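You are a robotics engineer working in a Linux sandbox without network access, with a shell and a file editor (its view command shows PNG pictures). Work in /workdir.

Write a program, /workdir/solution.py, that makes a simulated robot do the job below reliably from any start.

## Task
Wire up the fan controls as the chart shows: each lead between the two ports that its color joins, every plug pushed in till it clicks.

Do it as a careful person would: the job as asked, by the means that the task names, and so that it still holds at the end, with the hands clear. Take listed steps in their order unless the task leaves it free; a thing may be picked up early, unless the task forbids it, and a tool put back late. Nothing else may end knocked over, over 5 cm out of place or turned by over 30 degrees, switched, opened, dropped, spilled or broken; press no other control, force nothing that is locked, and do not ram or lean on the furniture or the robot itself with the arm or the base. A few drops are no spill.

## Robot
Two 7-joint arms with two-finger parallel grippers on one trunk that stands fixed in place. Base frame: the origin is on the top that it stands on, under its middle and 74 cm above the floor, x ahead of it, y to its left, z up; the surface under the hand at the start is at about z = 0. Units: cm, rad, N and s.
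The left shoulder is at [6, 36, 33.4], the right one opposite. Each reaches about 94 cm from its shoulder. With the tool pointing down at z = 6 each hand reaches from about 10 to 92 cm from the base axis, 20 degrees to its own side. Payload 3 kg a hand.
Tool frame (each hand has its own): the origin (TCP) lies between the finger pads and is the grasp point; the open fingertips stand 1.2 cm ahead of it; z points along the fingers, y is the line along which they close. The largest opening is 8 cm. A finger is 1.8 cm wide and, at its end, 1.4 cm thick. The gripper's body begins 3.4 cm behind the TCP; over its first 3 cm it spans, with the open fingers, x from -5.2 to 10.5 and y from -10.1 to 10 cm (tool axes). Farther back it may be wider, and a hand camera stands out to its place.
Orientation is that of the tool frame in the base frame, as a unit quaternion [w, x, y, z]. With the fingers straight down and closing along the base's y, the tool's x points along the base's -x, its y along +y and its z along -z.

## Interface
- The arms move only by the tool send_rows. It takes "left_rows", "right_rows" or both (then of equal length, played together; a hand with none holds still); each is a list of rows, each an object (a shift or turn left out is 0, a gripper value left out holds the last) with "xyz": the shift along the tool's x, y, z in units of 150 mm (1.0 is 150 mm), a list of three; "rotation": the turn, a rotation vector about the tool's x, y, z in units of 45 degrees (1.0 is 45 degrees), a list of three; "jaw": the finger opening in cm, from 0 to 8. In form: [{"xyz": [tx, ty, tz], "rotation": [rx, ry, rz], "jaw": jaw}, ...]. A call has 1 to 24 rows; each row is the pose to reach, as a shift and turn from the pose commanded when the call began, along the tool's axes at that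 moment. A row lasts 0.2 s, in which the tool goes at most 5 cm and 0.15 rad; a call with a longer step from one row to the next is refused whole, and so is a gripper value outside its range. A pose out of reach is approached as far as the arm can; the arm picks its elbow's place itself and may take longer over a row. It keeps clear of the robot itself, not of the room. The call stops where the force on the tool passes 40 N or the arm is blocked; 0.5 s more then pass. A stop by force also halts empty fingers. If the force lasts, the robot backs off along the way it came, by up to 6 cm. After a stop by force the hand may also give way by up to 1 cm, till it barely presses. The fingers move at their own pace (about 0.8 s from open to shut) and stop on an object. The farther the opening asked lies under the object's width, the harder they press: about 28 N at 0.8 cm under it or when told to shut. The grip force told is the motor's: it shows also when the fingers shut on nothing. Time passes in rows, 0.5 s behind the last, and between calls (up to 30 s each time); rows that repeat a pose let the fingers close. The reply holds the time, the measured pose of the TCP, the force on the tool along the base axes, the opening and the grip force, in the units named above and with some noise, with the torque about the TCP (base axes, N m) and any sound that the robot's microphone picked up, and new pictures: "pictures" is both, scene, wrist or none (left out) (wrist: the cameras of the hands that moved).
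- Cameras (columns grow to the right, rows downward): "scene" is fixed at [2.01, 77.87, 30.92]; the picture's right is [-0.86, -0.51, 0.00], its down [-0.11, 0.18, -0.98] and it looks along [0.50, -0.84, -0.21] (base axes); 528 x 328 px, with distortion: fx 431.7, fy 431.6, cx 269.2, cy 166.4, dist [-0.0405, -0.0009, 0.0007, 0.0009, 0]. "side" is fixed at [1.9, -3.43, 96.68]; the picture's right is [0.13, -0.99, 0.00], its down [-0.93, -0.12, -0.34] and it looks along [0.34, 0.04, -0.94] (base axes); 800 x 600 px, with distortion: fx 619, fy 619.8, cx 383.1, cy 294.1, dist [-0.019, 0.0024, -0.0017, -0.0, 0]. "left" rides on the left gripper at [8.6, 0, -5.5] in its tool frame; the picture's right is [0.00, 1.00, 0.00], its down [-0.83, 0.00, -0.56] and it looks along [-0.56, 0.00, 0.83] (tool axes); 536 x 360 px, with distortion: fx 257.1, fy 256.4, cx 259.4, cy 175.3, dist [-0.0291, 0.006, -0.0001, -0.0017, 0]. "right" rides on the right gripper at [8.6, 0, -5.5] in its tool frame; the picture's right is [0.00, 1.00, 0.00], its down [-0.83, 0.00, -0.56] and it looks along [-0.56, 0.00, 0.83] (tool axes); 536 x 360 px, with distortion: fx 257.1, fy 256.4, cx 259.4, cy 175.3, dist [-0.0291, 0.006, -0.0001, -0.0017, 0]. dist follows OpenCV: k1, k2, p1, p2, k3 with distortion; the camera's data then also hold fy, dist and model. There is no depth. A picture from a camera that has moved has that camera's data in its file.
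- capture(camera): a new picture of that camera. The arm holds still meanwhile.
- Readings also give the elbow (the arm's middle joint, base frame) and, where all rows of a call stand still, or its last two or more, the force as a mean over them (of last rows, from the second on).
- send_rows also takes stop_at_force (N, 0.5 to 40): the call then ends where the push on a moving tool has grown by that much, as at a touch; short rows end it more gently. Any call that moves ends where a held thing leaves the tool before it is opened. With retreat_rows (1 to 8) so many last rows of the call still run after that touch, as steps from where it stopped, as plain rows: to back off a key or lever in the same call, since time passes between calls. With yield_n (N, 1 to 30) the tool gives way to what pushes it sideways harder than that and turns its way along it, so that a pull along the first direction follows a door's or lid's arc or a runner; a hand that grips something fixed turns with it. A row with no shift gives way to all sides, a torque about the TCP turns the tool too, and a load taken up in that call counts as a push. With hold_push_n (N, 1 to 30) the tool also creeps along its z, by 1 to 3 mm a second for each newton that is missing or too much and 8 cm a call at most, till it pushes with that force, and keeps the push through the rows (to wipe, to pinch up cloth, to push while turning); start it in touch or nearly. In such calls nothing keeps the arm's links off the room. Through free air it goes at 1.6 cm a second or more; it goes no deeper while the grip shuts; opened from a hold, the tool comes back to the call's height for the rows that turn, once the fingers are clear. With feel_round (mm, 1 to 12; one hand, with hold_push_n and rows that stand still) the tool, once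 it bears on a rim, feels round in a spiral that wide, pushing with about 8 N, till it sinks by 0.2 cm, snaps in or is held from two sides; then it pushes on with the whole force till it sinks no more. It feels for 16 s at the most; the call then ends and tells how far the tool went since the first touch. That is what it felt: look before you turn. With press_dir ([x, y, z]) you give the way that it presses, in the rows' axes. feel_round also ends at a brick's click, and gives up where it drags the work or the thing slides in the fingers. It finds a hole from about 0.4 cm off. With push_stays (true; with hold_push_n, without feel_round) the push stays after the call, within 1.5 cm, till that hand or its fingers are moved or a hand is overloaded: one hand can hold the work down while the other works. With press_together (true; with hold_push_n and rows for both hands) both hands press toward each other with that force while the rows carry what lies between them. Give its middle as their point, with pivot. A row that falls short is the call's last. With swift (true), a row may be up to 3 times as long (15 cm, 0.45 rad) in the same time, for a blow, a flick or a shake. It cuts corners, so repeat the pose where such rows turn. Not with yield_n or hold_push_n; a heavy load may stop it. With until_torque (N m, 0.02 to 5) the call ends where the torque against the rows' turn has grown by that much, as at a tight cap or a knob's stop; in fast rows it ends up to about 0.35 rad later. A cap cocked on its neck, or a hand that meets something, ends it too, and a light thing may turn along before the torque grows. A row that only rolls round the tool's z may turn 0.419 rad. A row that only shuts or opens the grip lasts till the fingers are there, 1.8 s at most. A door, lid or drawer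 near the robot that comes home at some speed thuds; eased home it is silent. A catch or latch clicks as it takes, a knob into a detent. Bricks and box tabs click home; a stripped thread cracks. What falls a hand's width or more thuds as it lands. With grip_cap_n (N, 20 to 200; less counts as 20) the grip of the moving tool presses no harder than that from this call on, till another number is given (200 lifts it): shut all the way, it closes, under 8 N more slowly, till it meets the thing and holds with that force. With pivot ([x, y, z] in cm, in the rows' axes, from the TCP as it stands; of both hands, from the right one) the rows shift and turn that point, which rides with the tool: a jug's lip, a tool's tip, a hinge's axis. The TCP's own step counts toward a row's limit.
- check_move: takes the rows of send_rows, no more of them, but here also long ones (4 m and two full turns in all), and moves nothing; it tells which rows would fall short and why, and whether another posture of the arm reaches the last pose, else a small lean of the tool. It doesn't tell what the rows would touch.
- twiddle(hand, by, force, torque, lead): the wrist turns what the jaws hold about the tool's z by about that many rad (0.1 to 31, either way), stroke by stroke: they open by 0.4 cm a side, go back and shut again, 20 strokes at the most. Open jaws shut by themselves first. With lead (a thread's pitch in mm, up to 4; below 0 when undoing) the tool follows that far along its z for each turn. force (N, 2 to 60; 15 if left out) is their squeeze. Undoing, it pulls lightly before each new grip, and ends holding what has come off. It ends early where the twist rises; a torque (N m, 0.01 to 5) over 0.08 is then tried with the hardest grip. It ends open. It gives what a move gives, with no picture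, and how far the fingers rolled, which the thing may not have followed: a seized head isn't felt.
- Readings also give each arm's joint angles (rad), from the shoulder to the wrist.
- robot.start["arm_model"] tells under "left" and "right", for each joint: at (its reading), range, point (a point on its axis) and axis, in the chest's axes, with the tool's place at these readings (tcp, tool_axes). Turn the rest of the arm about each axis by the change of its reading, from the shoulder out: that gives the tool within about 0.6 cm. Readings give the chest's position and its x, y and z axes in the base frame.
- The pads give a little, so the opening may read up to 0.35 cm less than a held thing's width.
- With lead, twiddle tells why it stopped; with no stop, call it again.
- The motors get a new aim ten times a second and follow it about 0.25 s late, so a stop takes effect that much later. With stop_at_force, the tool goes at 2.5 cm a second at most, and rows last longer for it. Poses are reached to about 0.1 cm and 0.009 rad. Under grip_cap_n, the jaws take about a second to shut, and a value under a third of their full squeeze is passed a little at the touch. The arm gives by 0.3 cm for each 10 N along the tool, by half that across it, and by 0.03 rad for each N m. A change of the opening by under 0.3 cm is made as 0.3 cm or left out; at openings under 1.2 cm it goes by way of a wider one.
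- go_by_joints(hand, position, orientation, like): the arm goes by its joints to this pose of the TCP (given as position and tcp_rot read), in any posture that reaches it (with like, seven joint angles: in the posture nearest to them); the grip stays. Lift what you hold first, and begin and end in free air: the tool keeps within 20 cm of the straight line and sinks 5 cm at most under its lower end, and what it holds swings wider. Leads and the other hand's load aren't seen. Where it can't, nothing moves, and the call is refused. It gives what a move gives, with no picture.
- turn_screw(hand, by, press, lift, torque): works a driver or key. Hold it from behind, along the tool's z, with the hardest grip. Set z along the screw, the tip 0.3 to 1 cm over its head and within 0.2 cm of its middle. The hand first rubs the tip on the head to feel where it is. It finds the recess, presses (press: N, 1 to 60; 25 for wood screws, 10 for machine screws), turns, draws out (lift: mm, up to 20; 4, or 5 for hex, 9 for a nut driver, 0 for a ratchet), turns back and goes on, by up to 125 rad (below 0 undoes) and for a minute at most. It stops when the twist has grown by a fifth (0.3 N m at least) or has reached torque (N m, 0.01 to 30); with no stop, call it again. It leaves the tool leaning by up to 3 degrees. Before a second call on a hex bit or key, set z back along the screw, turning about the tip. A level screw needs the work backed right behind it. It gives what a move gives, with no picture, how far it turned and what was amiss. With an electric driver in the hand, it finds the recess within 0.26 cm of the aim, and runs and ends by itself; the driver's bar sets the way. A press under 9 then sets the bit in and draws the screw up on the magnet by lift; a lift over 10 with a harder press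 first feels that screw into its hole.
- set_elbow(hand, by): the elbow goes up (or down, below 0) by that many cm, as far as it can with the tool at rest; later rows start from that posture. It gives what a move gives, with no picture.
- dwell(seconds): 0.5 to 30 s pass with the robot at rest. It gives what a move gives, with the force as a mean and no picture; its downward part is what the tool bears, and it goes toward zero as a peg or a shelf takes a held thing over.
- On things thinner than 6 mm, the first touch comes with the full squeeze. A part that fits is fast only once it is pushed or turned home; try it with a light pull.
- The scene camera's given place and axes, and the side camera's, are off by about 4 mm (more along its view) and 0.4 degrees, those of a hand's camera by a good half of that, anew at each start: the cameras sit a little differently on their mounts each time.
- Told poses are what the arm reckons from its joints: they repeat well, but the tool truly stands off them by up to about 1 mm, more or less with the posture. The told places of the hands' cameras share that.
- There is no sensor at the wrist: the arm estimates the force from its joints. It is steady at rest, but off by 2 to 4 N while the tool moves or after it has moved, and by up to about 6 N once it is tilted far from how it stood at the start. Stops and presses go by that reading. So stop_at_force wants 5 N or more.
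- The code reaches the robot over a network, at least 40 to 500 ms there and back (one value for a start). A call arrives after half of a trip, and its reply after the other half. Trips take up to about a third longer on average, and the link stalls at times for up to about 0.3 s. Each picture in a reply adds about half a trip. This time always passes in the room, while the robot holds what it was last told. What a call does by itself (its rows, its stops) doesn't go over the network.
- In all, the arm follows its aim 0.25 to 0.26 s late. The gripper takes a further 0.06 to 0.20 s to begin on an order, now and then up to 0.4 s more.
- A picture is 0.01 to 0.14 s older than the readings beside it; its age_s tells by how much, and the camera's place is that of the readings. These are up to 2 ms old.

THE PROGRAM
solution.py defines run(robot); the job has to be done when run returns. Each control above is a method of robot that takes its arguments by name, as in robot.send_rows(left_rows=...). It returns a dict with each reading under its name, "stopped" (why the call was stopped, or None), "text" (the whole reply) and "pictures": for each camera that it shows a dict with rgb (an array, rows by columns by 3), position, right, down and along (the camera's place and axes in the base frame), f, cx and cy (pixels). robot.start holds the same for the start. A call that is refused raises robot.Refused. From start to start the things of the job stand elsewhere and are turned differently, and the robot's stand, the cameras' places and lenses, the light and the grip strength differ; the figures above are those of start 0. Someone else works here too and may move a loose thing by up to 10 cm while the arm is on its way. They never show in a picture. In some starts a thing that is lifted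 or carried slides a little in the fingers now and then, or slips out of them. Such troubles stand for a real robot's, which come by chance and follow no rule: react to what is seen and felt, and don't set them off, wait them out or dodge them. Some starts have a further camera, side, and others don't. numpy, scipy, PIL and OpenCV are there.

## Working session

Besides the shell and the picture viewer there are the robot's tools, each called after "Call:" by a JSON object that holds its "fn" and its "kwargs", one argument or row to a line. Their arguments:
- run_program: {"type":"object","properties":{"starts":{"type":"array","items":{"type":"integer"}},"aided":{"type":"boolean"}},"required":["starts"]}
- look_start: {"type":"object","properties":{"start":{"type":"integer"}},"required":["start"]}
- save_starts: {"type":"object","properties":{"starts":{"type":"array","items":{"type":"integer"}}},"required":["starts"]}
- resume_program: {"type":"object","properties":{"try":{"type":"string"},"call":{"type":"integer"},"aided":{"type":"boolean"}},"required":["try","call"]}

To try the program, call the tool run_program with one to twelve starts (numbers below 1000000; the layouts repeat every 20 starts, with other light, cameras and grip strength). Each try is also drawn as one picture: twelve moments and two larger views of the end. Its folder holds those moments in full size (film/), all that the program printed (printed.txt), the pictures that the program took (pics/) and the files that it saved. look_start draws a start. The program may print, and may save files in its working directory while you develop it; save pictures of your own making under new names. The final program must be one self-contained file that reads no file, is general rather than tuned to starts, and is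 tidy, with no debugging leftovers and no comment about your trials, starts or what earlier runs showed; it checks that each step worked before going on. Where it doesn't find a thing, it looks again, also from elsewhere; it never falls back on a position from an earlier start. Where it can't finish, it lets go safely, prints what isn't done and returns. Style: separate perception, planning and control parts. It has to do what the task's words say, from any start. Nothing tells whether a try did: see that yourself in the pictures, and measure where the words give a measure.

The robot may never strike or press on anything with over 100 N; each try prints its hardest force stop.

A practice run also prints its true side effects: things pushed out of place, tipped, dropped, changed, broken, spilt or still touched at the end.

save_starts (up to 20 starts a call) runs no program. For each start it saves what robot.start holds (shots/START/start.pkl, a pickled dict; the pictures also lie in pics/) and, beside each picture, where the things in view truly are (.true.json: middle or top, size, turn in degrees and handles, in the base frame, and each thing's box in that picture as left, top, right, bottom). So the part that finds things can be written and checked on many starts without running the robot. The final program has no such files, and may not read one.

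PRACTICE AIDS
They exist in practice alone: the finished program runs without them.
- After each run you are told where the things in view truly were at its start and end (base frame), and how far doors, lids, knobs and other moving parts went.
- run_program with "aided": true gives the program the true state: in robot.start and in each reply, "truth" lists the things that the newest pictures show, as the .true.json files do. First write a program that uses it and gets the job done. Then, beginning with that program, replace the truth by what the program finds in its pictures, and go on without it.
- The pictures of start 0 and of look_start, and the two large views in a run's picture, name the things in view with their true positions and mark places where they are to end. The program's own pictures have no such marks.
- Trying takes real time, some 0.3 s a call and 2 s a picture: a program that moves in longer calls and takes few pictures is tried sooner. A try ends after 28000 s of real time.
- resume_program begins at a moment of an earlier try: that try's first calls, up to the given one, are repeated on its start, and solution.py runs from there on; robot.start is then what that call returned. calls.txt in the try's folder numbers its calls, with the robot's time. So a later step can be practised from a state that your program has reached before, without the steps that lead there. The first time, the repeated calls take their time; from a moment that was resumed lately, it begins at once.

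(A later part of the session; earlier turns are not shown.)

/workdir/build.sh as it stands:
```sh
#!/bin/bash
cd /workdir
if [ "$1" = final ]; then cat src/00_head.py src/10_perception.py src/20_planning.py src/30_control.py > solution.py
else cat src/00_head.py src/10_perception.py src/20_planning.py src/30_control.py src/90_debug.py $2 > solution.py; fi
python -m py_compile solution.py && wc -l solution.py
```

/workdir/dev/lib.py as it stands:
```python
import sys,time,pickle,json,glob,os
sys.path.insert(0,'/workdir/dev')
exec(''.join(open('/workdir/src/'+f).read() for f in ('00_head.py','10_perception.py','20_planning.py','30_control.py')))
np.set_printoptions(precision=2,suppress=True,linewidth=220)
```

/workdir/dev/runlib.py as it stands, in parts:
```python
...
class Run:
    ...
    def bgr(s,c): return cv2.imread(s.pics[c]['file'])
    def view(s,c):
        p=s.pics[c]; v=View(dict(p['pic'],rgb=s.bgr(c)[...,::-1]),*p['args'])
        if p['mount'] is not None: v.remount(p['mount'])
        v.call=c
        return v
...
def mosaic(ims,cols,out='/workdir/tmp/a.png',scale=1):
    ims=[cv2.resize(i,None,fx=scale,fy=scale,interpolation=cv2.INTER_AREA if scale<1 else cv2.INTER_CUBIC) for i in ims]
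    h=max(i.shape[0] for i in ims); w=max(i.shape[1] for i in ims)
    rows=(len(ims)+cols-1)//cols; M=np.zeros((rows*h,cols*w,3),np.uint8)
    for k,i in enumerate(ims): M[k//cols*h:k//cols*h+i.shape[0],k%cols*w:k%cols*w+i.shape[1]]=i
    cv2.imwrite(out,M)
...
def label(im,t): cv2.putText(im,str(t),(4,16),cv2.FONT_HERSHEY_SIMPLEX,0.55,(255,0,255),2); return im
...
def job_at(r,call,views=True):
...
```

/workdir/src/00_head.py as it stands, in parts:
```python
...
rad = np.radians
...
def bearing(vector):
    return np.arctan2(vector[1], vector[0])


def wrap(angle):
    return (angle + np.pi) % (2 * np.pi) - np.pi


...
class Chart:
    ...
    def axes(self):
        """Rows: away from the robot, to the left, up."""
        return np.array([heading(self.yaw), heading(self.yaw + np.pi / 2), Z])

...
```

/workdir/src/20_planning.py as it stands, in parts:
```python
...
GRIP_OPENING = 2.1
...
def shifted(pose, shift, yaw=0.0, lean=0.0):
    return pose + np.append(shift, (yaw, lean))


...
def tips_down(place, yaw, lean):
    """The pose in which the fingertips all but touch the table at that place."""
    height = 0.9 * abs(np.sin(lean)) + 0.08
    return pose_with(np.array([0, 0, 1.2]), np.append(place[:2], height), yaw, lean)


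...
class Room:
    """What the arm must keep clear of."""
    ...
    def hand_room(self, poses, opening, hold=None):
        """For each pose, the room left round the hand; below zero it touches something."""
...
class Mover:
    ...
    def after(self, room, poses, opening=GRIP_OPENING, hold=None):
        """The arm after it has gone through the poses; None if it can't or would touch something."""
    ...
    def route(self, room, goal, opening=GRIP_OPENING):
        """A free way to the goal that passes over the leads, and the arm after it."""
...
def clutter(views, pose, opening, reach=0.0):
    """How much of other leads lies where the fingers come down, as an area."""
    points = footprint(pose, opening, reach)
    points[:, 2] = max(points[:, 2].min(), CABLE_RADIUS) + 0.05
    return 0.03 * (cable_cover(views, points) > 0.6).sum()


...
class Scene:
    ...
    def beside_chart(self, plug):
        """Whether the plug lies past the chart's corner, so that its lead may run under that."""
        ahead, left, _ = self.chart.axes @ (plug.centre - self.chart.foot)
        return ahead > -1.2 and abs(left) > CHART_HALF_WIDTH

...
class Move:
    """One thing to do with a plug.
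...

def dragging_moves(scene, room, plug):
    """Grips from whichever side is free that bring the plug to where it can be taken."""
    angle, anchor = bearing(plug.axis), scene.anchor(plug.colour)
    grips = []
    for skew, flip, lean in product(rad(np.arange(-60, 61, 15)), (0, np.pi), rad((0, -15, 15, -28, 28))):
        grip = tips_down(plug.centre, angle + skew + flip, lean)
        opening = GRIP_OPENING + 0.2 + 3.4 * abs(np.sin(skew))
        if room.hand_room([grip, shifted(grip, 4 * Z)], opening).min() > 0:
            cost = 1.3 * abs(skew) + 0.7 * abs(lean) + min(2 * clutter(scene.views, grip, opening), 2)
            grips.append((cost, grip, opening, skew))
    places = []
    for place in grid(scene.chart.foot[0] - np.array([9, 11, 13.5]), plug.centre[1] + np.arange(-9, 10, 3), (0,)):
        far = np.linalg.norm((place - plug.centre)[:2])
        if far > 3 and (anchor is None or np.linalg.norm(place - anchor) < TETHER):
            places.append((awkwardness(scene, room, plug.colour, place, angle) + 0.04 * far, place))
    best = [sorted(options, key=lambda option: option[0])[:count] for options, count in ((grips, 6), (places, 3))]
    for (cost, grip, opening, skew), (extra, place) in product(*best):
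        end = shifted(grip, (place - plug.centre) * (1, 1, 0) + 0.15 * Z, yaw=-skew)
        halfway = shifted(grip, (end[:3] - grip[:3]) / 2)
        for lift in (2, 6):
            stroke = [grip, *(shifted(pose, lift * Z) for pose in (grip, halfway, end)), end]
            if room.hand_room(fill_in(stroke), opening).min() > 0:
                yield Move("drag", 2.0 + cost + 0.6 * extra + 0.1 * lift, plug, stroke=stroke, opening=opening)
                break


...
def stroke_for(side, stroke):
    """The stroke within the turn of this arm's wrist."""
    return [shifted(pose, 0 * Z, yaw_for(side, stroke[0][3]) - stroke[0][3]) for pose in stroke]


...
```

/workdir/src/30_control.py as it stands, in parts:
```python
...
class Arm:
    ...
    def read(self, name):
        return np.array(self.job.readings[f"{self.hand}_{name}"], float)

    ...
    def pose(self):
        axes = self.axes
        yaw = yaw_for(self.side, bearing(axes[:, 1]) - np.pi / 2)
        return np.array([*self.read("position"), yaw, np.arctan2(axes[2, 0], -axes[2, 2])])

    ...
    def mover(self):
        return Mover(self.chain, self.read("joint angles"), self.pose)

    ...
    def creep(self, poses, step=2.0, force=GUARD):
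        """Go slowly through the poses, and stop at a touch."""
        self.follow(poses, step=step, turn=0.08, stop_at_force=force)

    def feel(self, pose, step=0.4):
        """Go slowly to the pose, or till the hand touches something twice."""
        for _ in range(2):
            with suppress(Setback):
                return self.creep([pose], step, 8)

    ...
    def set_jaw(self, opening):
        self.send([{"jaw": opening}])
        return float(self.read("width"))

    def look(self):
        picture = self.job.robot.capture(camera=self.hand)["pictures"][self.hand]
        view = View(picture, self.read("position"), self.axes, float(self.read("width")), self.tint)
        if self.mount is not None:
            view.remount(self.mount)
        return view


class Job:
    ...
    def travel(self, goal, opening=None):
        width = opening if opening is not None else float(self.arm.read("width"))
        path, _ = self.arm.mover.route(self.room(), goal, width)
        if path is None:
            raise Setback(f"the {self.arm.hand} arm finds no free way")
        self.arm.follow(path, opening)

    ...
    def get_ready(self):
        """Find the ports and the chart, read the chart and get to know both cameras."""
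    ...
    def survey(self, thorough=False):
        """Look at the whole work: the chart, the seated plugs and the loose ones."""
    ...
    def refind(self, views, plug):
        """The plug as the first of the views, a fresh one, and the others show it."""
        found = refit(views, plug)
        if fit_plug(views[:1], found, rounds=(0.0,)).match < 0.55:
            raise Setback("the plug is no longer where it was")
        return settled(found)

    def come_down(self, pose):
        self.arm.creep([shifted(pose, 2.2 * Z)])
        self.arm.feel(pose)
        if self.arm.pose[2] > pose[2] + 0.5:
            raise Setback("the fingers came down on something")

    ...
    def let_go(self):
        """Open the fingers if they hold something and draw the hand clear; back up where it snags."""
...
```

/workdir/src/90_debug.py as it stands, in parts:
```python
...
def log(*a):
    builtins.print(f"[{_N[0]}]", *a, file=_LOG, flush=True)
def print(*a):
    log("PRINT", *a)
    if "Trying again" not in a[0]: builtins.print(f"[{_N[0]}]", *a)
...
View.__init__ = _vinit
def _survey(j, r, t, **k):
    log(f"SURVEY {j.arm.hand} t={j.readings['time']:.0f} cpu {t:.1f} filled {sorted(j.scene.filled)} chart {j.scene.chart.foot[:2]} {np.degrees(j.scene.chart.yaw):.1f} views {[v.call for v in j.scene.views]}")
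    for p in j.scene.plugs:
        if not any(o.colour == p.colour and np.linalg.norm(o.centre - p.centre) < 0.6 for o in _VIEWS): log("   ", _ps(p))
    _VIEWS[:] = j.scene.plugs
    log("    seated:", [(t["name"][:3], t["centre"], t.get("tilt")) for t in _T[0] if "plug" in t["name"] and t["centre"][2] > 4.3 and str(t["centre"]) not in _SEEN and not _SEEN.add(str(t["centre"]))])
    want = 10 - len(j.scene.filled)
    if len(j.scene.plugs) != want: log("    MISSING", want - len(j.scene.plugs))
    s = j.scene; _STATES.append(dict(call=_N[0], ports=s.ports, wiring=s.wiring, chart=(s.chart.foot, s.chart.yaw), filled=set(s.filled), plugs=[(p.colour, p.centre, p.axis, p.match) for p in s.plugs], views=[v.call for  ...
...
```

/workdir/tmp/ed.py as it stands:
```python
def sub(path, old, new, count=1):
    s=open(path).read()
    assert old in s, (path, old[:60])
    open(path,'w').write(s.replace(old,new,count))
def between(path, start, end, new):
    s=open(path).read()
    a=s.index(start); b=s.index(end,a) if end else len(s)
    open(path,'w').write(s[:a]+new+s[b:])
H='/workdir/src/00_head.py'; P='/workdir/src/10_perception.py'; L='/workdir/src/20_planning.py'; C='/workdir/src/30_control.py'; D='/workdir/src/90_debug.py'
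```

View /workdir/tmp/a.png

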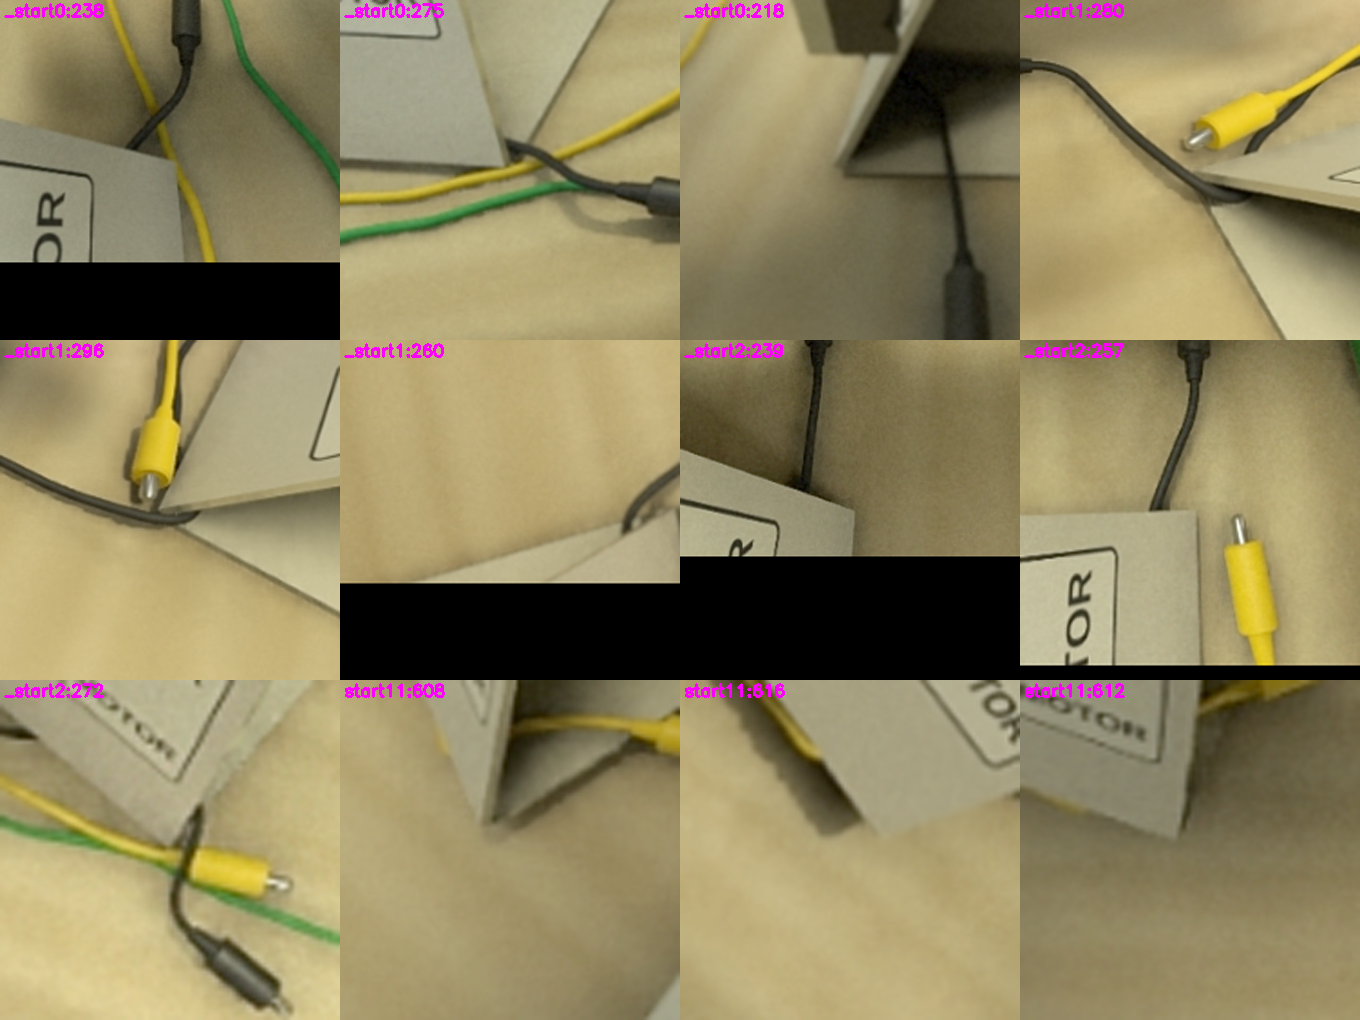

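```bash
cd /workdir && cat > tmp/exp3.py <<'E'
def _state(j, c):
    j.robot.capture(camera="scene")
    T = _T[0]
    j.arm.look(); T = T + _T[0]
    seen = {(t["name"][:3], tuple(t["centre"][:2]), t.get("yaw") if "chart" in t["name"] else 0) for t in T if t["name"] in (c + " plug", "wiring chart")}
    log("   X", j.arm.pose[:3], j.arm.read("force"), sorted(seen))
def _work(j):
    j.get_ready(); j.survey(True); s = j.scene
    plug = [p for p in s.plugs if s.beside_chart(p)][0]
    room = Room([], s.ports, s.chart, s.filled)
    way = -s.chart.axes[1]
    moves = sorted(dragging_moves(s, room, plug), key=lambda m: m.cost)
    arm = j.arm
    for m in moves:
        g = stroke_for(arm.side, m.stroke)[0]
        _, there = arm.mover.route(j.room(), shifted(g, 8 * Z), m.opening)
        if there and there.after(j.room(), [g, shifted(g, 1.5 * Z + 12 * way)], m.opening): break
    else: log("no grip"); return
    log("grip", g[:3], np.degrees(g[3:]), m.opening)
    j.travel(shifted(g, 8 * Z), m.opening)
    g = shifted(g, (j.refind([arm.look()] + s.views, plug).centre - plug.centre) * (1, 1, 0))
    j.come_down(g); log("width", arm.set_jaw(0)); _state(j, plug.colour)
    for d in (3, 6, 9, 12, 16, 20, 24, 28):
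        p = shifted(g, 1.0 * Z + d * way)
        if not arm.mover.after(j.room(), [p], 1.3): break
        arm.creep([p], force=8); _state(j, plug.colour)
    arm.feel(shifted(arm.pose, -0.9 * Z)); arm.set_jaw(4); j.let_go(); j.survey(True)
Job.work = _work
E
./build.sh x tmp/exp3.py
```

```text
1874 solution.py
```

Call:
{"fn": "run_program", "kwargs": {
  "starts": [0,1,2,11],
  "aided": true
}}

```text
start 0: the program ran to its end; ended at 80 s after 44 calls; force stops 0; side effects: none; picture: runs/018_start0/film.png
truly, at the start (base frame, cm): blue lead middle [34.1, 5.0, 0.3]; blue plug middle [35.3, 23.1, 0.6], turned 176.0 degrees; blue plug middle [33.0, -13.2, 0.6], turned -3.0 degrees; green lead middle [38.2, -1.2, 0.3]; green plug middle [37.4, 17.0, 0.6], turned -178.0 degrees; green plug middle [39.0, -19.4, 0.6], turned 3.0 degrees; red lead middle [43.5, 7.7, 0.3]; red plug middle [45.1, 25.8, 0.6], turned 174.0 degrees; red plug middle [42.0, -10.5, 0.6], turned -4.0 degrees; yellow lead middle [44.5, 0.3, 0.3]; yellow plug middle [45.1, 18.4, 0.6], turned 177.0 degrees; yellow plug middle [44.1, -17.9, 0.6], turned -1.0 degrees; black lead middle [53.2, 0.5, 0.4]; black plug middle [48.8, 17.9, 0.6], turned -169.0 degrees; black plug middle [57.7, -16.8, 0.7], turned 1.0 degrees; wiring chart middle [63.4, 10.7, 13.3], turned -92.0 degrees
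truly, at the end (base frame, cm): blue lead middle [34.1, 5.0, 0.3]; blue plug middle [35.3, 23.1, 0.6], turned 176.0 degrees; blue plug middle [33.0, -13.2, 0.6], turned -3.0 degrees; green lead middle [38.2, -1.2, 0.3]; green plug middle [37.4, 17.0, 0.6], turned -178.0 degrees; green plug middle [39.0, -19.4, 0.6], turned 3.0 degrees; red lead middle [43.5, 7.7, 0.3]; red plug middle [45.1, 25.8, 0.6], turned 174.0 degrees; red plug middle [42.0, -10.5, 0.6], turned -4.0 degrees; yellow lead middle [44.5, 0.3, 0.3]; yellow plug middle [45.1, 18.4, 0.6], turned 177.0 degrees; yellow plug middle [44.1, -17.9, 0.6], turned -1.0 degrees; black lead middle [53.2, 0.5, 0.4]; black plug middle [48.8, 17.9, 0.6], turned -169.0 degrees; black plug middle [57.7, -16.8, 0.7], turned 1.0 degrees; wiring chart middle [63.4, 10.7, 13.3], turned -92.0 degrees
Traceback (most recent call last):
  File "solution.py", line 1840, in run
    try: _run(_Robot(robot))
         ~~~~^^^^^^^^^^^^^^^
  File "solution.py", line 1747, in run
    job.work()
    ~~~~~~~~^^
  File "solution.py", line 1854, in _work
    j.get_ready(); j.survey(True); s = j.scene
                   ~~~~~~~~^^^^^^
  File "solution.py", line 1794, in new
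    if after: after(self, r, time.process_time() - t, *a, **k)
              ~~~~~^^^^^^^^^^^^^^^^^^^^^^^^^^^^^^^^^^^^^^^^^^^
TypeError: _survey() takes 3 positional arguments but 4 were given

real 61 s, cpu 11 s

start 1: the program ran to its end; ended at 74 s after 44 calls; force stops 0; side effects: none; picture: runs/018_start1/film.png
truly, at the start (base frame, cm): blue lead middle [40.0, -6.1, 0.3]; blue plug middle [34.6, 11.1, 0.6], turned -168.0 degrees; blue plug middle [46.2, -23.1, 0.6], turned 18.0 degrees; green lead middle [36.8, 8.8, 0.3]; green plug middle [34.6, 26.9, 0.6], turned -173.0 degrees; green plug middle [39.2, -9.2, 0.7], turned -3.0 degrees; red lead middle [41.2, -0.4, 0.4]; red plug middle [42.5, 17.7, 0.6], turned 176.0 degrees; red plug middle [40.6, -18.6, 0.6], turned -4.0 degrees; yellow lead middle [42.4, 5.7, 0.4]; yellow plug middle [39.9, 23.6, 0.6], turned -178.0 degrees; yellow plug middle [44.9, -12.2, 0.6], turned 4.0 degrees; black lead middle [52.4, -9.7, 0.4]; black plug middle [49.0, 8.1, 0.7], turned 10.0 degrees; black plug middle [55.3, -27.4, 0.6], turned -177.0 degrees; wiring chart middle [62.3, 4.7, 13.3], turned -88.0 degrees
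truly, at the end (base frame, cm): blue lead middle [40.0, -6.1, 0.3]; blue plug middle [34.6, 11.1, 0.6], turned -168.0 degrees; blue plug middle [46.2, -23.1, 0.6], turned 18.0 degrees; green lead middle [36.8, 8.8, 0.3]; green plug middle [34.6, 26.9, 0.6], turned -173.0 degrees; green plug middle [39.2, -9.2, 0.7], turned -3.0 degrees; red lead middle [41.2, -0.4, 0.4]; red plug middle [42.5, 17.7, 0.6], turned 176.0 degrees; red plug middle [40.6, -18.6, 0.6], turned -4.0 degrees; yellow lead middle [42.4, 5.7, 0.4]; yellow plug middle [39.9, 23.6, 0.6], turned -178.0 degrees; yellow plug middle [44.9, -12.2, 0.6], turned 4.0 degrees; black lead middle [52.4, -9.7, 0.4]; black plug middle [49.0, 8.1, 0.7], turned 10.0 degrees; black plug middle [55.3, -27.4, 0.6], turned -177.0 degrees; wiring chart middle [62.3, 4.7, 13.3], turned -88.0 degrees
Traceback (most recent call last):
  File "solution.py", line 1840, in run
    try: _run(_Robot(robot))
         ~~~~^^^^^^^^^^^^^^^
  File "solution.py", line 1747, in run
    job.work()
    ~~~~~~~~^^
  File "solution.py", line 1854, in _work
    j.get_ready(); j.survey(True); s = j.scene
                   ~~~~~~~~^^^^^^
  File "solution.py", line 1794, in new
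    if after: after(self, r, time.process_time() - t, *a, **k)
              ~~~~~^^^^^^^^^^^^^^^^^^^^^^^^^^^^^^^^^^^^^^^^^^^
TypeError: _survey() takes 3 positional arguments but 4 were given

real 55 s, cpu 10 s

start 2: the program ran to its end; ended at 85 s after 44 calls; force stops 0; side effects: none; picture: runs/018_start2/film.png
truly, at the start (base frame, cm): blue lead middle [34.3, -2.7, 0.3]; blue plug middle [34.7, 15.5, 0.6], turned 178.0 degrees; blue plug middle [34.1, -20.9, 0.6], turned 0.0 degrees; green lead middle [38.8, -4.5, 0.3]; green plug middle [39.3, 13.7, 0.6], turned 178.0 degrees; green plug middle [38.3, -22.7, 0.6], turned -1.0 degrees; red lead middle [42.5, -4.0, 0.3]; red plug middle [42.6, 14.2, 0.6], turned 179.0 degrees; red plug middle [42.6, -22.2, 0.6], turned 1.0 degrees; yellow lead middle [45.0, 2.6, 0.3]; yellow plug middle [45.4, 20.7, 0.6], turned 178.0 degrees; yellow plug middle [44.7, -15.6, 0.6], turned 0.0 degrees; black lead middle [52.1, -6.5, 0.4]; black plug middle [48.4, 11.2, 0.7], turned 12.0 degrees; black plug middle [55.3, -24.2, 0.6], turned -176.0 degrees; wiring chart middle [63.1, 4.2, 13.3], turned -91.0 degrees
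truly, at the end (base frame, cm): blue lead middle [34.3, -2.7, 0.3]; blue plug middle [34.7, 15.5, 0.6], turned 178.0 degrees; blue plug middle [34.1, -20.9, 0.6], turned 0.0 degrees; green lead middle [38.8, -4.5, 0.3]; green plug middle [39.3, 13.7, 0.6], turned 178.0 degrees; green plug middle [38.3, -22.7, 0.6], turned -1.0 degrees; red lead middle [42.5, -4.0, 0.3]; red plug middle [42.6, 14.2, 0.6], turned 179.0 degrees; red plug middle [42.6, -22.2, 0.6], turned 1.0 degrees; yellow lead middle [45.0, 2.6, 0.3]; yellow plug middle [45.4, 20.7, 0.6], turned 178.0 degrees; yellow plug middle [44.7, -15.6, 0.6], turned 0.0 degrees; black lead middle [52.1, -6.5, 0.4]; black plug middle [48.4, 11.2, 0.7], turned 12.0 degrees; black plug middle [55.3, -24.2, 0.6], turned -176.0 degrees; wiring chart middle [63.1, 4.2, 13.3], turned -91.0 degrees
Traceback (most recent call last):
  File "solution.py", line 1840, in run
    try: _run(_Robot(robot))
         ~~~~^^^^^^^^^^^^^^^
  File "solution.py", line 1747, in run
    job.work()
    ~~~~~~~~^^
  File "solution.py", line 1854, in _work
    j.get_ready(); j.survey(True); s = j.scene
                   ~~~~~~~~^^^^^^
  File "solution.py", line 1794, in new
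    if after: after(self, r, time.process_time() - t, *a, **k)
              ~~~~~^^^^^^^^^^^^^^^^^^^^^^^^^^^^^^^^^^^^^^^^^^^
TypeError: _survey() takes 3 positional arguments but 4 were given

real 65 s, cpu 14 s

start 11: the program ran to its end; ended at 81 s after 44 calls; force stops 0; side effects: none; picture: runs/018_start11/film.png
truly, at the start (base frame, cm): blue lead middle [34.5, 3.6, 0.3]; blue plug middle [33.4, 21.8, 0.6], turned -177.0 degrees; blue plug middle [35.6, -14.5, 0.6], turned 4.0 degrees; green lead middle [38.0, 5.2, 0.3]; green plug middle [37.5, 23.4, 0.6], turned -179.0 degrees; green plug middle [38.7, -12.9, 0.6], turned 2.0 degrees; red lead middle [42.1, 4.5, 0.3]; red plug middle [41.4, 22.7, 0.6], turned -178.0 degrees; red plug middle [43.0, -13.6, 0.6], turned 3.0 degrees; yellow lead middle [49.4, -3.4, 0.4]; yellow plug middle [45.8, 12.7, 0.6], turned 164.0 degrees; yellow plug middle [60.7, -17.0, 0.8], turned 18.0 degrees; black lead middle [50.6, 3.4, 0.4]; black plug middle [49.2, 21.4, 0.6], turned 15.0 degrees; black plug middle [50.1, -14.8, 0.7], turned -174.0 degrees; wiring chart middle [63.5, 6.6, 13.3], turned -88.0 degrees
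truly, at the end (base frame, cm): blue lead middle [34.5, 3.6, 0.3]; blue plug middle [33.4, 21.8, 0.6], turned -177.0 degrees; blue plug middle [35.6, -14.5, 0.6], turned 4.0 degrees; green lead middle [38.0, 5.2, 0.3]; green plug middle [37.5, 23.4, 0.6], turned -179.0 degrees; green plug middle [38.7, -12.9, 0.6], turned 2.0 degrees; red lead middle [42.1, 4.5, 0.3]; red plug middle [41.4, 22.7, 0.6], turned -178.0 degrees; red plug middle [43.0, -13.6, 0.6], turned 3.0 degrees; yellow lead middle [49.4, -3.4, 0.4]; yellow plug middle [45.8, 12.7, 0.6], turned 164.0 degrees; yellow plug middle [60.7, -17.0, 0.8], turned 18.0 degrees; black lead middle [50.6, 3.4, 0.4]; black plug middle [49.2, 21.4, 0.6], turned 15.0 degrees; black plug middle [50.1, -14.8, 0.7], turned -174.0 degrees; wiring chart middle [63.5, 6.6, 13.3], turned -88.0 degrees
Traceback (most recent call last):
  File "solution.py", line 1840, in run
    try: _run(_Robot(robot))
         ~~~~^^^^^^^^^^^^^^^
  File "solution.py", line 1747, in run
    job.work()
    ~~~~~~~~^^
  File "solution.py", line 1854, in _work
    j.get_ready(); j.survey(True); s = j.scene
                   ~~~~~~~~^^^^^^
  File "solution.py", line 1794, in new
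    if after: after(self, r, time.process_time() - t, *a, **k)
              ~~~~~^^^^^^^^^^^^^^^^^^^^^^^^^^^^^^^^^^^^^^^^^^^
TypeError: _survey() takes 3 positional arguments but 4 were given

real 63 s, cpu 12 s
```

```bash
cd /workdir && sed -i 's/def _survey(j, r, t, \*\*k)/def _survey(j, r, t, *a, **k)/' src/90_debug.py && ./build.sh x tmp/exp3.py && cd dev && python - <<'E'
from runlib import *
for n in (0,1,2,11):
    r=Run(f'016_start{n}'); j=job_at(r,min(r.states)); s=j.scene
    P=[p for p in s.plugs if s.beside_chart(p)]
    print(n,[(p.colour,p.centre,np.degrees(bearing(p.axis)).round()) for p in P])
    room=Room([],s.ports,s.chart,s.filled); arm=j.arm; way=-s.chart.axes[1]
    for m in sorted(dragging_moves(s,room,P[0]),key=lambda m:m.cost):
        g = stroke_for(arm.side, m.stroke)[0]
        _, there = arm.mover.route(j.room(), shifted(g, 8 * Z), m.opening)
        if there and there.after(j.room(), [g, shifted(g, 1.5 * Z + 12 * way)], m.opening): print('  ok',g[:3],np.degrees(g[3:]),m.opening); break
E
```

```text
1874 solution.py
0 [('black', array([ 57.72, -16.66,   0.71]), np.float64(-89.0))]
  ok [ 57.73 -17.22   1.56] [ 91.06 -28.  ] 2.3000000000000003
1 [('black', array([ 54.93, -27.22,   2.09]), np.float64(-62.0))]
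  ok [ 54.93 -27.22   1.28] [-77.14   0.  ] 3.179984753348571
2 [('black', array([ 54.95, -24.09,   0.85]), np.float64(-83.0))]
  ok [ 54.95 -24.09   1.28] [82.21  0.  ] 3.179984753348571
11 [('yellow', array([ 60.47, -17.06,   1.13]), np.float64(-43.0))]
```

```bash
cd /workdir/tmp && python - <<'E'
from ed import *
between(L,'def dragging_moves','    places = []','''def loose_grips(scene, room, plug):
    """Grips from whichever side is free, good enough for dragging: cost, pose, opening and skew."""
    grips = []
    for skew, flip, lean in product(rad(np.arange(-60, 61, 15)), (0, np.pi), rad((0, -15, 15, -28, 28))):
        grip = tips_down(plug.centre, bearing(plug.axis) + skew + flip, lean)
        opening = GRIP_OPENING + 0.2 + 3.4 * abs(np.sin(skew))
        if room.hand_room([grip, shifted(grip, 4 * Z)], opening).min() > 0:
            cost = 1.3 * abs(skew) + 0.7 * abs(lean) + min(2 * clutter(scene.views, grip, opening), 2)
            grips.append((cost, grip, opening, skew))
    return sorted(grips, key=lambda option: option[0])


def dragging_moves(scene, room, plug):
    """Drags that bring the plug to where it can be taken."""
    angle, anchor = bearing(plug.axis), scene.anchor(plug.colour)
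    grips = loose_grips(scene, room, plug)
''')
s=open('exp3.py').read()
s=s.replace('''    moves = sorted(dragging_moves(s, room, plug), key=lambda m: m.cost)
''','''    moves = [Move("drag", c, plug, stroke=[g], opening=o) for c, g, o, _ in loose_grips(s, room, plug)]
''')
open('exp3.py','w').write(s)
E
cd .. && ./build.sh x tmp/exp3.py && cd dev && python - <<'E'
from runlib import *
for n in (11,):
    r=Run(f'018_start{n}') if 0 else Run(f'016_start{n}'); j=job_at(r,min(r.states)); s=j.scene
    P=[p for p in s.plugs if s.beside_chart(p)]
    room=Room([],s.ports,s.chart,s.filled); arm=j.arm; way=-s.chart.axes[1]
    print(s.chart, s.chart.axes@(P[0].centre-s.chart.foot))
    for c,g,o,sk in loose_grips(s,room,P[0]):
        g = stroke_for(arm.side, [g])[0]
        _, there = arm.mover.route(j.room(), shifted(g, 8 * Z), o)
        print(round(c,1),g[:3],np.degrees(g[3:]),o,bool(there),bool(there and there.after(j.room(), [g, shifted(g, 1.5 * Z + 12 * way)], o)))
    arm=j.arms['left']
    for c,g,o,sk in loose_grips(s,room,P[0]):
        g = stroke_for(arm.side, [g])[0]
        _, there = arm.mover.route(j.room(arm,True), shifted(g, 8 * Z), o)
        print('L',round(c,1),g[:3],np.degrees(g[3:]),o,bool(there),bool(there and there.after(j.room(arm,True), [g, shifted(g, 1.5 * Z + 12 * way)], o)))
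E
```

```text
1880 solution.py
Chart(foot=array([53.88,  6.38,  0.25]), yaw=np.float64(0.04415683007545654)) [  5.55 -23.71   0.88]
```

```bash
cd /workdir/tmp && python - <<'E'
from ed import *
sub(L,'''    grips = []
    for skew, flip, lean in product(rad(np.arange(-60, 61, 15)), (0, np.pi), rad((0, -15, 15, -28, 28))):
        grip = tips_down(plug.centre, bearing(plug.axis) + skew + flip, lean)
''','''    grips = []
    skews = wrap(2 * (scene.chart.yaw + rad(np.arange(0, 180, 10)) - bearing(plug.axis))) / 2
    for skew, flip, lean in product(skews[abs(skews) < rad(63)], (0, np.pi), rad((0, -15, 15, -31, 30))):
        grip = tips_down(plug.centre, bearing(plug.axis) + skew + flip, lean)
''')
E
cd .. && ./build.sh x tmp/exp3.py && cd dev && python - <<'E'
from runlib import *
for n in (11,):
    r=Run(f'016_start{n}'); j=job_at(r,min(r.states)); s=j.scene
    P=[p for p in s.plugs if s.beside_chart(p)]
    room=Room([],s.ports,s.chart,s.filled); way=-s.chart.axes[1]
    for arm in j.arms.values():
      for c,g,o,sk in loose_grips(s,room,P[0]):
        g = stroke_for(arm.side, [g])[0]
        _, there = arm.mover.route(j.room(arm,True), shifted(g, 8 * Z), o)
        print(arm.hand,round(c,1),g[:3],np.degrees(g[3:]),o,bool(there),bool(there and there.after(j.room(arm,True), [g, shifted(g, 1.5 * Z + 12 * way)], o)))
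E
```

```text
1881 solution.py
left 1.4 [ 60.5  -17.68   1.57] [-267.47  -31.  ] 4.69865333162284 False False
left 1.6 [ 60.39 -17.67   1.57] [-277.47  -31.  ] 5.080645497242884 False False
right 1.4 [ 60.5  -17.68   1.57] [ 92.53 -31.  ] 4.69865333162284 True True
right 1.6 [ 60.39 -17.67   1.57] [ 82.53 -31.  ] 5.080645497242884 True True
```

Call:
{"fn": "run_program", "kwargs": {
  "starts": [0,1,2,11],
  "aided": true
}}

```text
start 0: the program ran to its end; ended at 165 s after 92 calls; force stops 0; side effects: none; picture: runs/019_start0/film.png
truly, at the start (base frame, cm): blue lead middle [34.1, 5.0, 0.3]; blue plug middle [35.3, 23.1, 0.6], turned 176.0 degrees; blue plug middle [33.0, -13.2, 0.6], turned -3.0 degrees; green lead middle [38.2, -1.2, 0.3]; green plug middle [37.4, 17.0, 0.6], turned -178.0 degrees; green plug middle [39.0, -19.4, 0.6], turned 3.0 degrees; red lead middle [43.5, 7.7, 0.3]; red plug middle [45.1, 25.8, 0.6], turned 174.0 degrees; red plug middle [42.0, -10.5, 0.6], turned -4.0 degrees; yellow lead middle [44.5, 0.3, 0.3]; yellow plug middle [45.1, 18.4, 0.6], turned 177.0 degrees; yellow plug middle [44.1, -17.9, 0.6], turned -1.0 degrees; black lead middle [53.2, 0.5, 0.4]; black plug middle [48.8, 17.9, 0.6], turned -169.0 degrees; black plug middle [57.7, -16.8, 0.7], turned 1.0 degrees; wiring chart middle [63.4, 10.7, 13.3], turned -92.0 degrees
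truly, at the end (base frame, cm): blue lead middle [34.1, 5.0, 0.3]; blue plug middle [35.3, 23.1, 0.6], turned 176.0 degrees; blue plug middle [33.0, -13.2, 0.6], turned -3.0 degrees; green lead middle [38.2, -1.2, 0.3]; green plug middle [37.4, 17.0, 0.6], turned -178.0 degrees; green plug middle [39.0, -19.4, 0.6], turned 3.0 degrees; red lead middle [43.5, 7.7, 0.3]; red plug middle [45.1, 25.8, 0.6], turned 174.0 degrees; red plug middle [42.0, -10.5, 0.7], turned -4.0 degrees; yellow lead middle [44.5, 0.3, 0.3]; yellow plug middle [45.1, 18.4, 0.6], turned 177.0 degrees; yellow plug middle [44.1, -17.9, 0.7], turned -1.0 degrees; black lead middle [53.6, -23.3, 0.6]; black plug middle [49.3, -6.0, 0.6], turned -170.0 degrees; black plug middle [57.3, -40.7, 0.7], turned -2.0 degrees
[92] Not plugged in: supply OUT, wall LINE, wall FAN, wall LIGHT, receiver LIGHT IN, receiver FAN IN, receiver LIGHT OUT, receiver FAN OUT, motor POWER, lamp POWER
real 142 s, cpu 23 s

start 1: the program ran to its end; ended at 141 s after 83 calls; force stops 0; side effects: none; picture: runs/019_start1/film.png
truly, at the start (base frame, cm): blue lead middle [40.0, -6.1, 0.3]; blue plug middle [34.6, 11.1, 0.6], turned -168.0 degrees; blue plug middle [46.2, -23.1, 0.6], turned 18.0 degrees; green lead middle [36.8, 8.8, 0.3]; green plug middle [34.6, 26.9, 0.6], turned -173.0 degrees; green plug middle [39.2, -9.2, 0.7], turned -3.0 degrees; red lead middle [41.2, -0.4, 0.4]; red plug middle [42.5, 17.7, 0.6], turned 176.0 degrees; red plug middle [40.6, -18.6, 0.6], turned -4.0 degrees; yellow lead middle [42.4, 5.7, 0.4]; yellow plug middle [39.9, 23.6, 0.6], turned -178.0 degrees; yellow plug middle [44.9, -12.2, 0.6], turned 4.0 degrees; black lead middle [52.4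, -9.7, 0.4]; black plug middle [49.0, 8.1, 0.7], turned 10.0 degrees; black plug middle [55.3, -27.4, 0.6], turned -177.0 degrees; wiring chart middle [62.3, 4.7, 13.3], turned -88.0 degrees
truly, at the end (base frame, cm): blue lead middle [40.0, -6.1, 0.3]; blue plug middle [34.6, 11.1, 0.7], turned -168.0 degrees; blue plug middle [46.2, -23.1, 0.7], turned 18.0 degrees; green lead middle [36.8, 8.8, 0.3]; green plug middle [34.6, 26.9, 0.6], turned -173.0 degrees; green plug middle [39.2, -9.2, 0.7], turned -2.0 degrees; red lead middle [41.2, -0.4, 0.4]; red plug middle [42.5, 17.7, 0.7], turned 176.0 degrees; red plug middle [40.6, -18.6, 0.6], turned -3.0 degrees; yellow lead middle [42.4, 5.7, 0.4]; yellow plug middle [39.9, 23.6, 0.6], turned -178.0 degrees; yellow plug middle [44.9, -12.2, 0.6], turned 4.0 degrees; black lead middle [53.8, -21.7, 0.4]; black plug middle [50.6, -4.0, 0.7], turned 9.0 degrees; black plug middle [55.8, -39.3, 0.7], turned 178.0 degrees
[83] Not plugged in: supply OUT, wall LINE, wall FAN, wall LIGHT, receiver LIGHT IN, receiver FAN IN, receiver LIGHT OUT, receiver FAN OUT, motor POWER, lamp POWER
real 117 s, cpu 20 s

start 2: the program ran to its end; ended at 170 s after 86 calls; force stops 0; side effects: none; picture: runs/019_start2/film.png
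truly, at the start (base frame, cm): blue lead middle [34.3, -2.7, 0.3]; blue plug middle [34.7, 15.5, 0.6], turned 178.0 degrees; blue plug middle [34.1, -20.9, 0.6], turned 0.0 degrees; green lead middle [38.8, -4.5, 0.3]; green plug middle [39.3, 13.7, 0.6], turned 178.0 degrees; green plug middle [38.3, -22.7, 0.6], turned -1.0 degrees; red lead middle [42.5, -4.0, 0.3]; red plug middle [42.6, 14.2, 0.6], turned 179.0 degrees; red plug middle [42.6, -22.2, 0.6], turned 1.0 degrees; yellow lead middle [45.0, 2.6, 0.3]; yellow plug middle [45.4, 20.7, 0.6], turned 178.0 degrees; yellow plug middle [44.7, -15.6, 0.6], turned 0.0 degrees; black lead middle [52.1, -6.5, 0.4]; black plug middle [48.4, 11.2, 0.7], turned 12.0 degrees; black plug middle [55.3, -24.2, 0.6], turned -176.0 degrees; wiring chart middle [63.1, 4.2, 13.3], turned -91.0 degrees
truly, at the end (base frame, cm): blue lead middle [34.3, -2.7, 0.3]; blue plug middle [34.7, 15.5, 0.6], turned 178.0 degrees; blue plug middle [34.1, -20.9, 0.6], turned 0.0 degrees; green lead middle [38.8, -4.5, 0.3]; green plug middle [39.3, 13.7, 0.6], turned 178.0 degrees; green plug middle [38.3, -22.7, 0.6], turned -1.0 degrees; red lead middle [42.5, -4.0, 0.3]; red plug middle [42.6, 14.2, 0.6], turned 179.0 degrees; red plug middle [42.6, -22.2, 0.6], turned 1.0 degrees; yellow lead middle [45.0, 2.6, 0.3]; yellow plug middle [45.4, 20.8, 0.6], turned 178.0 degrees; yellow plug middle [44.7, -15.6, 0.6], turned 0.0 degrees; black lead middle [52.9, -22.7, 0.4]; black plug middle [50.2, -4.9, 0.7], turned 7.0 degrees; black plug middle [55.2, -40.3, 0.7], turned 179.0 degrees
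[86] Not plugged in: supply OUT, wall LINE, wall FAN, wall LIGHT, receiver LIGHT IN, receiver FAN IN, receiver LIGHT OUT, receiver FAN OUT, motor POWER, lamp POWER
real 140 s, cpu 25 s

start 11: the program ran to its end; ended at 159 s after 86 calls; force stops 0; side effects: none; picture: runs/019_start11/film.png
truly, at the start (base frame, cm): blue lead middle [34.5, 3.6, 0.3]; blue plug middle [33.4, 21.8, 0.6], turned -177.0 degrees; blue plug middle [35.6, -14.5, 0.6], turned 4.0 degrees; green lead middle [38.0, 5.2, 0.3]; green plug middle [37.5, 23.4, 0.6], turned -179.0 degrees; green plug middle [38.7, -12.9, 0.6], turned 2.0 degrees; red lead middle [42.1, 4.5, 0.3]; red plug middle [41.4, 22.7, 0.6], turned -178.0 degrees; red plug middle [43.0, -13.6, 0.6], turned 3.0 degrees; yellow lead middle [49.4, -3.4, 0.4]; yellow plug middle [45.8, 12.7, 0.6], turned 164.0 degrees; yellow plug middle [60.7, -17.0, 0.8], turned 18.0 degrees; black lead middle [50.6, 3.4, 0.4]; black plug middle [49.2, 21.4, 0.6], turned 15.0 degrees; black plug middle [50.1, -14.8, 0.7], turned -174.0 degrees; wiring chart middle [63.5, 6.6, 13.3], turned -88.0 degrees
truly, at the end (base frame, cm): blue lead middle [34.5, 3.6, 0.3]; blue plug middle [33.4, 21.8, 0.6], turned -177.0 degrees; blue plug middle [35.6, -14.5, 0.6], turned 4.0 degrees; green lead middle [38.0, 5.2, 0.3]; green plug middle [37.5, 23.4, 0.6], turned -179.0 degrees; green plug middle [38.7, -12.9, 0.6], turned 2.0 degrees; red lead middle [42.1, 4.5, 0.3]; red plug middle [41.4, 22.7, 0.6], turned -178.0 degrees; red plug middle [43.0, -13.6, 0.6], turned 3.0 degrees; yellow lead middle [52.2, -17.7, 0.4]; yellow plug middle [45.8, -1.0, 0.7], turned -161.0 degrees; yellow plug middle [61.3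, -32.5, 0.8], turned -10.0 degrees; black lead middle [45.3, 2.2, 0.4]; black plug middle [43.7, 19.9, 0.7], turned 172.0 degrees; black plug middle [46.9, -15.5, 0.7], turned -19.0 degrees
[86] Not plugged in: supply OUT, wall LINE, wall FAN, wall LIGHT, receiver LIGHT IN, receiver FAN IN, receiver LIGHT OUT, receiver FAN OUT, motor POWER, lamp POWER
real 146 s, cpu 19 s
```

```bash
cd /workdir && for s in 0 1 2 11; do grep -h "  X \|SURVEY\|width\|grip \|stop" runs/019_start$s/dbg.txt | sed 's/SURVEY.*chart/chart/; s/views.*//' | tr -s ' ' | cut -c1-170; done; cd dev; python - <<'E'
from runlib import *
ims=[]
for n in (0,1,2,11):
    r=Run(f'019_start{n}')
    for st in (r.states[min(r.states)],r.states[max(r.states)]):
        V=[r.view(c) for c in st['views']]
        k=min(range(len(V)),key=lambda i:np.linalg.norm(V[i].origin[:2]-(42,-20)))
        ims.append(label(r.bgr(st['views'][k])[::-1,::-1][0:250,0:450].copy(),f"{n}:{st['call']}"))
mosaic(ims[::2]+ims[1::2],4,scale=0.8)
E
```

```text
[44] chart [53.85 11.04] -1.4 
[44] grip [ 57.74 -16.64 1.28] [88.61 0. ] 2.3614409823214277
[50] width 1.18
[52] X [ 57.7 -16.62 1.23] [0.7 2.5 2. ] [('bla', (48.8, 17.9), 0), ('bla', (57.8, -16.7), 0), ('wir', (63.4, 10.7), -92.0)]
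[55] X [ 57.69 -19.65 2.3 ] [0.6 1.8 0.7] [('bla', (49.2, 15.2), 0), ('bla', (57.7, -19.8), 0), ('wir', (64.0, 8.8), -88.0)]
[58] X [ 57.57 -22.63 2.25] [0.4 1.7 2. ] [('bla', (49.7, 12.3), 0), ('bla', (57.6, -22.7), 0), ('wir', (63.8, 6.3), -86.0)]
[61] X [ 57.54 -25.73 2.33] [-1.3 1.8 0.7] [('bla', (50.0, 9.3), 0), ('bla', (57.6, -25.8), 0), ('wir', (63.2, 3.6), -84.0)]
[64] X [ 57.52 -28.55 2.33] [-1.3 2.8 0.3] [('bla', (50.3, 6.5), 0), ('bla', (57.5, -28.7), 0), ('wir', (62.6, 1.0), -82.0)]
[67] X [ 57.33 -32.65 2.23] [-0.1 0. 0.9] [('bla', (50.4, 2.4), 0), ('bla', (57.4, -32.8), 0), ('wir', (61.9, -2.7), -80.0)]
[70] X [ 57.21 -36.67 2.24] [-0.5 1.1 0.9] [('bla', (49.9, -1.8), 0), ('bla', (57.3, -36.8), 0), ('wir', (61.4, -6.5), -78.0)]
[73] X [ 57.17 -40.66 2.3 ] [-0.4 1. 0.4] [('bla', (49.3, -6.0), 0), ('bla', (57.2, -40.8), 0), ('wir', (60.9, -10.4), -77.0)]
[90] chart [ 51.69 -12.5 ] 13.0 
[44] chart [53.15 4.78] 1.8 
[44] grip [ 55.3 -27.37 1.28] [91.83 0. ] 2.490304610306619
[50] width 1.2
[52] X [ 55.33 -27.31 1.29] [-0.4 -1.2 0.6] [('bla', (49.0, 8.1), 0), ('bla', (55.3, -27.4), 0), ('wir', (62.3, 4.7), -88.0)]
[55] X [ 55.4 -30.32 2.22] [-0.3 -0.4 -1.2] [('bla', (49.4, 5.1), 0), ('bla', (55.4, -30.4), 0), ('wir', (62.6, 2.4), -86.0)]
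[58] X [ 55.6 -33.25 2.3 ] [ 0.6 -0.2 0.1] [('bla', (49.9, 2.0), 0), ('bla', (55.6, -33.3), 0), ('wir', (62.6, -0.3), -83.0)]
[61] X [ 55.65 -36.34 2.26] [ 0.2 -0.9 -2.9] [('bla', (50.3, -1.0), 0), ('bla', (55.6, -36.4), 0), ('wir', (62.3, -3.3), -82.0)]
[64] X [ 55.71 -39.31 2.29] [-0.7 -0.6 -0.8] [('bla', (50.6, -4.0), 0), ('bla', (55.7, -39.4), 0), ('wir', (62.0, -6.2), -81.0)]
[81] chart [52.89 -7.62] 9.0 
[44] chart [53.39 4.57] -0.2 
[44] grip [ 55.14 -24.12 1.28] [89.77 0. ] 2.567260134601835
[50] width 1.2
[52] X [ 55.18 -24.09 1.28] [-0.5 -1.3 2.3] [('bla', (48.4, 11.2), 0), ('bla', (55.2, -24.2), 0), ('wir', (63.1, 4.2), -91.0)]
[55] X [ 55.11 -27.12 2.26] [ 1.5 -0.2 0.4] [('bla', (48.9, 8.1), 0), ('bla', (55.1, -27.3), 0), ('wir', (63.3, 1.9), -88.0)]
[58] X [ 55.05 -30.07 2.34] [1.7 0.2 1.1] [('bla', (49.3, 5.1), 0), ('bla', (55.1, -30.2), 0), ('wir', (63.0, -0.9), -86.0)]
[61] X [ 55.09 -33.06 2.26] [ 0.7 0.6 -0.2] [('bla', (49.7, 2.1), 0), ('bla', (55.1, -33.2), 0), ('wir', (62.6, -3.8), -85.0)]
[64] X [ 55.09 -36.13 2.23] [ 0.4 -0.1 0.5] [('bla', (50.0, -1.0), 0), ('bla', (55.1, -36.3), 0), ('wir', (62.1, -6.8), -83.0)]
[67] X [ 55.02 -40.09 2.34] [ 0.3 -0.3 -0.9] [('bla', (50.2, -4.9), 0), ('bla', (55.0, -40.3), 0), ('wir', (61.6, -10.8), -82.0)]
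[84] chart [ 52.04 -12.17] 8.3 
[44] chart [53.82 6.47] 2.7 
[44] grip [ 60.61 -17.58 1.57] [ 92.7 -31. ] 4.781708274874833
[50] width 1.17
[52] X [ 60.5 -17.6 1.58] [-2.7 -0.4 0.7] [('wir', (63.9, 6.8), -87.0), ('yel', (45.8, 12.9), 0), ('yel', (60.4, -16.5), 0)]
[55] X [ 60.64 -20.44 2.54] [-5.3 3. -2.5] [('wir', (63.3, 4.8), -84.0), ('wir', (63.4, 4.9), -84.0), ('yel', (45.8, 12.2), 0), ('yel', (60.6, -19.3), 0)]
[58] X [ 60.82 -23.62 2.54] [-4.1 2.5 -0.6] [('wir', (62.2, 2.0), -81.0), ('wir', (62.3, 2.1), -81.0), ('yel', (46.5, 9.3), 0), ('yel', (60.7, -22.6), 0)]
[61] X [ 60.94 -26.55 2.56] [-3.1 1.8 -2. ] [('wir', (61.2, -0.4), -78.0), ('wir', (61.2, -0.3), -78.0), ('yel', (47.1, 6.2), 0), ('yel', (47.1, 6.3), 0), ('yel', (60.9, 
[64] X [ 61.2 -29.64 2.66] [-2.9 1.2 -0.8] [('wir', (60.0, -3.1), -74.0), ('yel', (47.1, 2.9), 0), ('yel', (47.2, 2.9), 0), ('yel', (61.2, -28.5), 0)]
[67] X [ 61.32 -33.61 2.53] [-2.6 1. 0.3] [('wir', (58.8, -6.2), -70.0), ('wir', (58.8, -6.1), -70.0), ('yel', (45.8, -1.0), 0), ('yel', (45.9, -1.0), 0), ('yel', (61.2, 
[84] chart [49.84 -9.5 ] 20.1 
```

View /workdir/tmp/a.png

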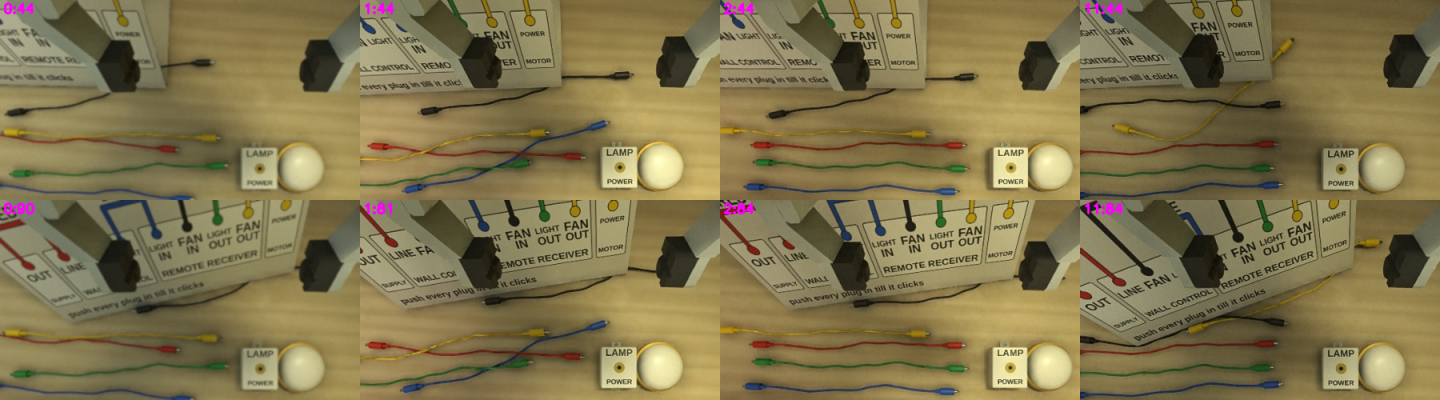

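```bash
cd /workdir/dev; python - <<'E'
from runlib import *
ims=[cv2.imread('/workdir/runs/019_start0/pics/000_scene.png')]
r=Run('019_start0')
for c in sorted(r.pics)[:7]: print(c,r.view(c).origin,r.view(c).axes[:,2])
cs=sorted(r.pics); ims.append(r.bgr(cs[5])[::-1,::-1].copy()); ims.append(r.bgr(r.states[44]['views'][0])[::-1,::-1].copy())
ims.append(cv2.imread('/workdir/runs/019_start0/pics/000_right.png')[::-1,::-1].copy())
mosaic(ims,2,scale=1.2)
E
```

```text
6 [41.88 19.96 37.87] [-0. -0. -1.]
8 [34.98 -0.08 37.96] [ 0.11  0.   -0.99]
10 [ 42.02 -16.94  37.96] [-0. -0. -1.]
13 [ 33.91 -12.53  31.42] [-0.24 -0.06 -0.97]
15 [29.96  3.55 33.28] [ 0.   -0.33 -0.94]
17 [44.68 10.87 38.22] [ 0.57  0.   -0.82]
21 [ 42.11 -19.96  37.89] [ 0.  0. -1.]
```

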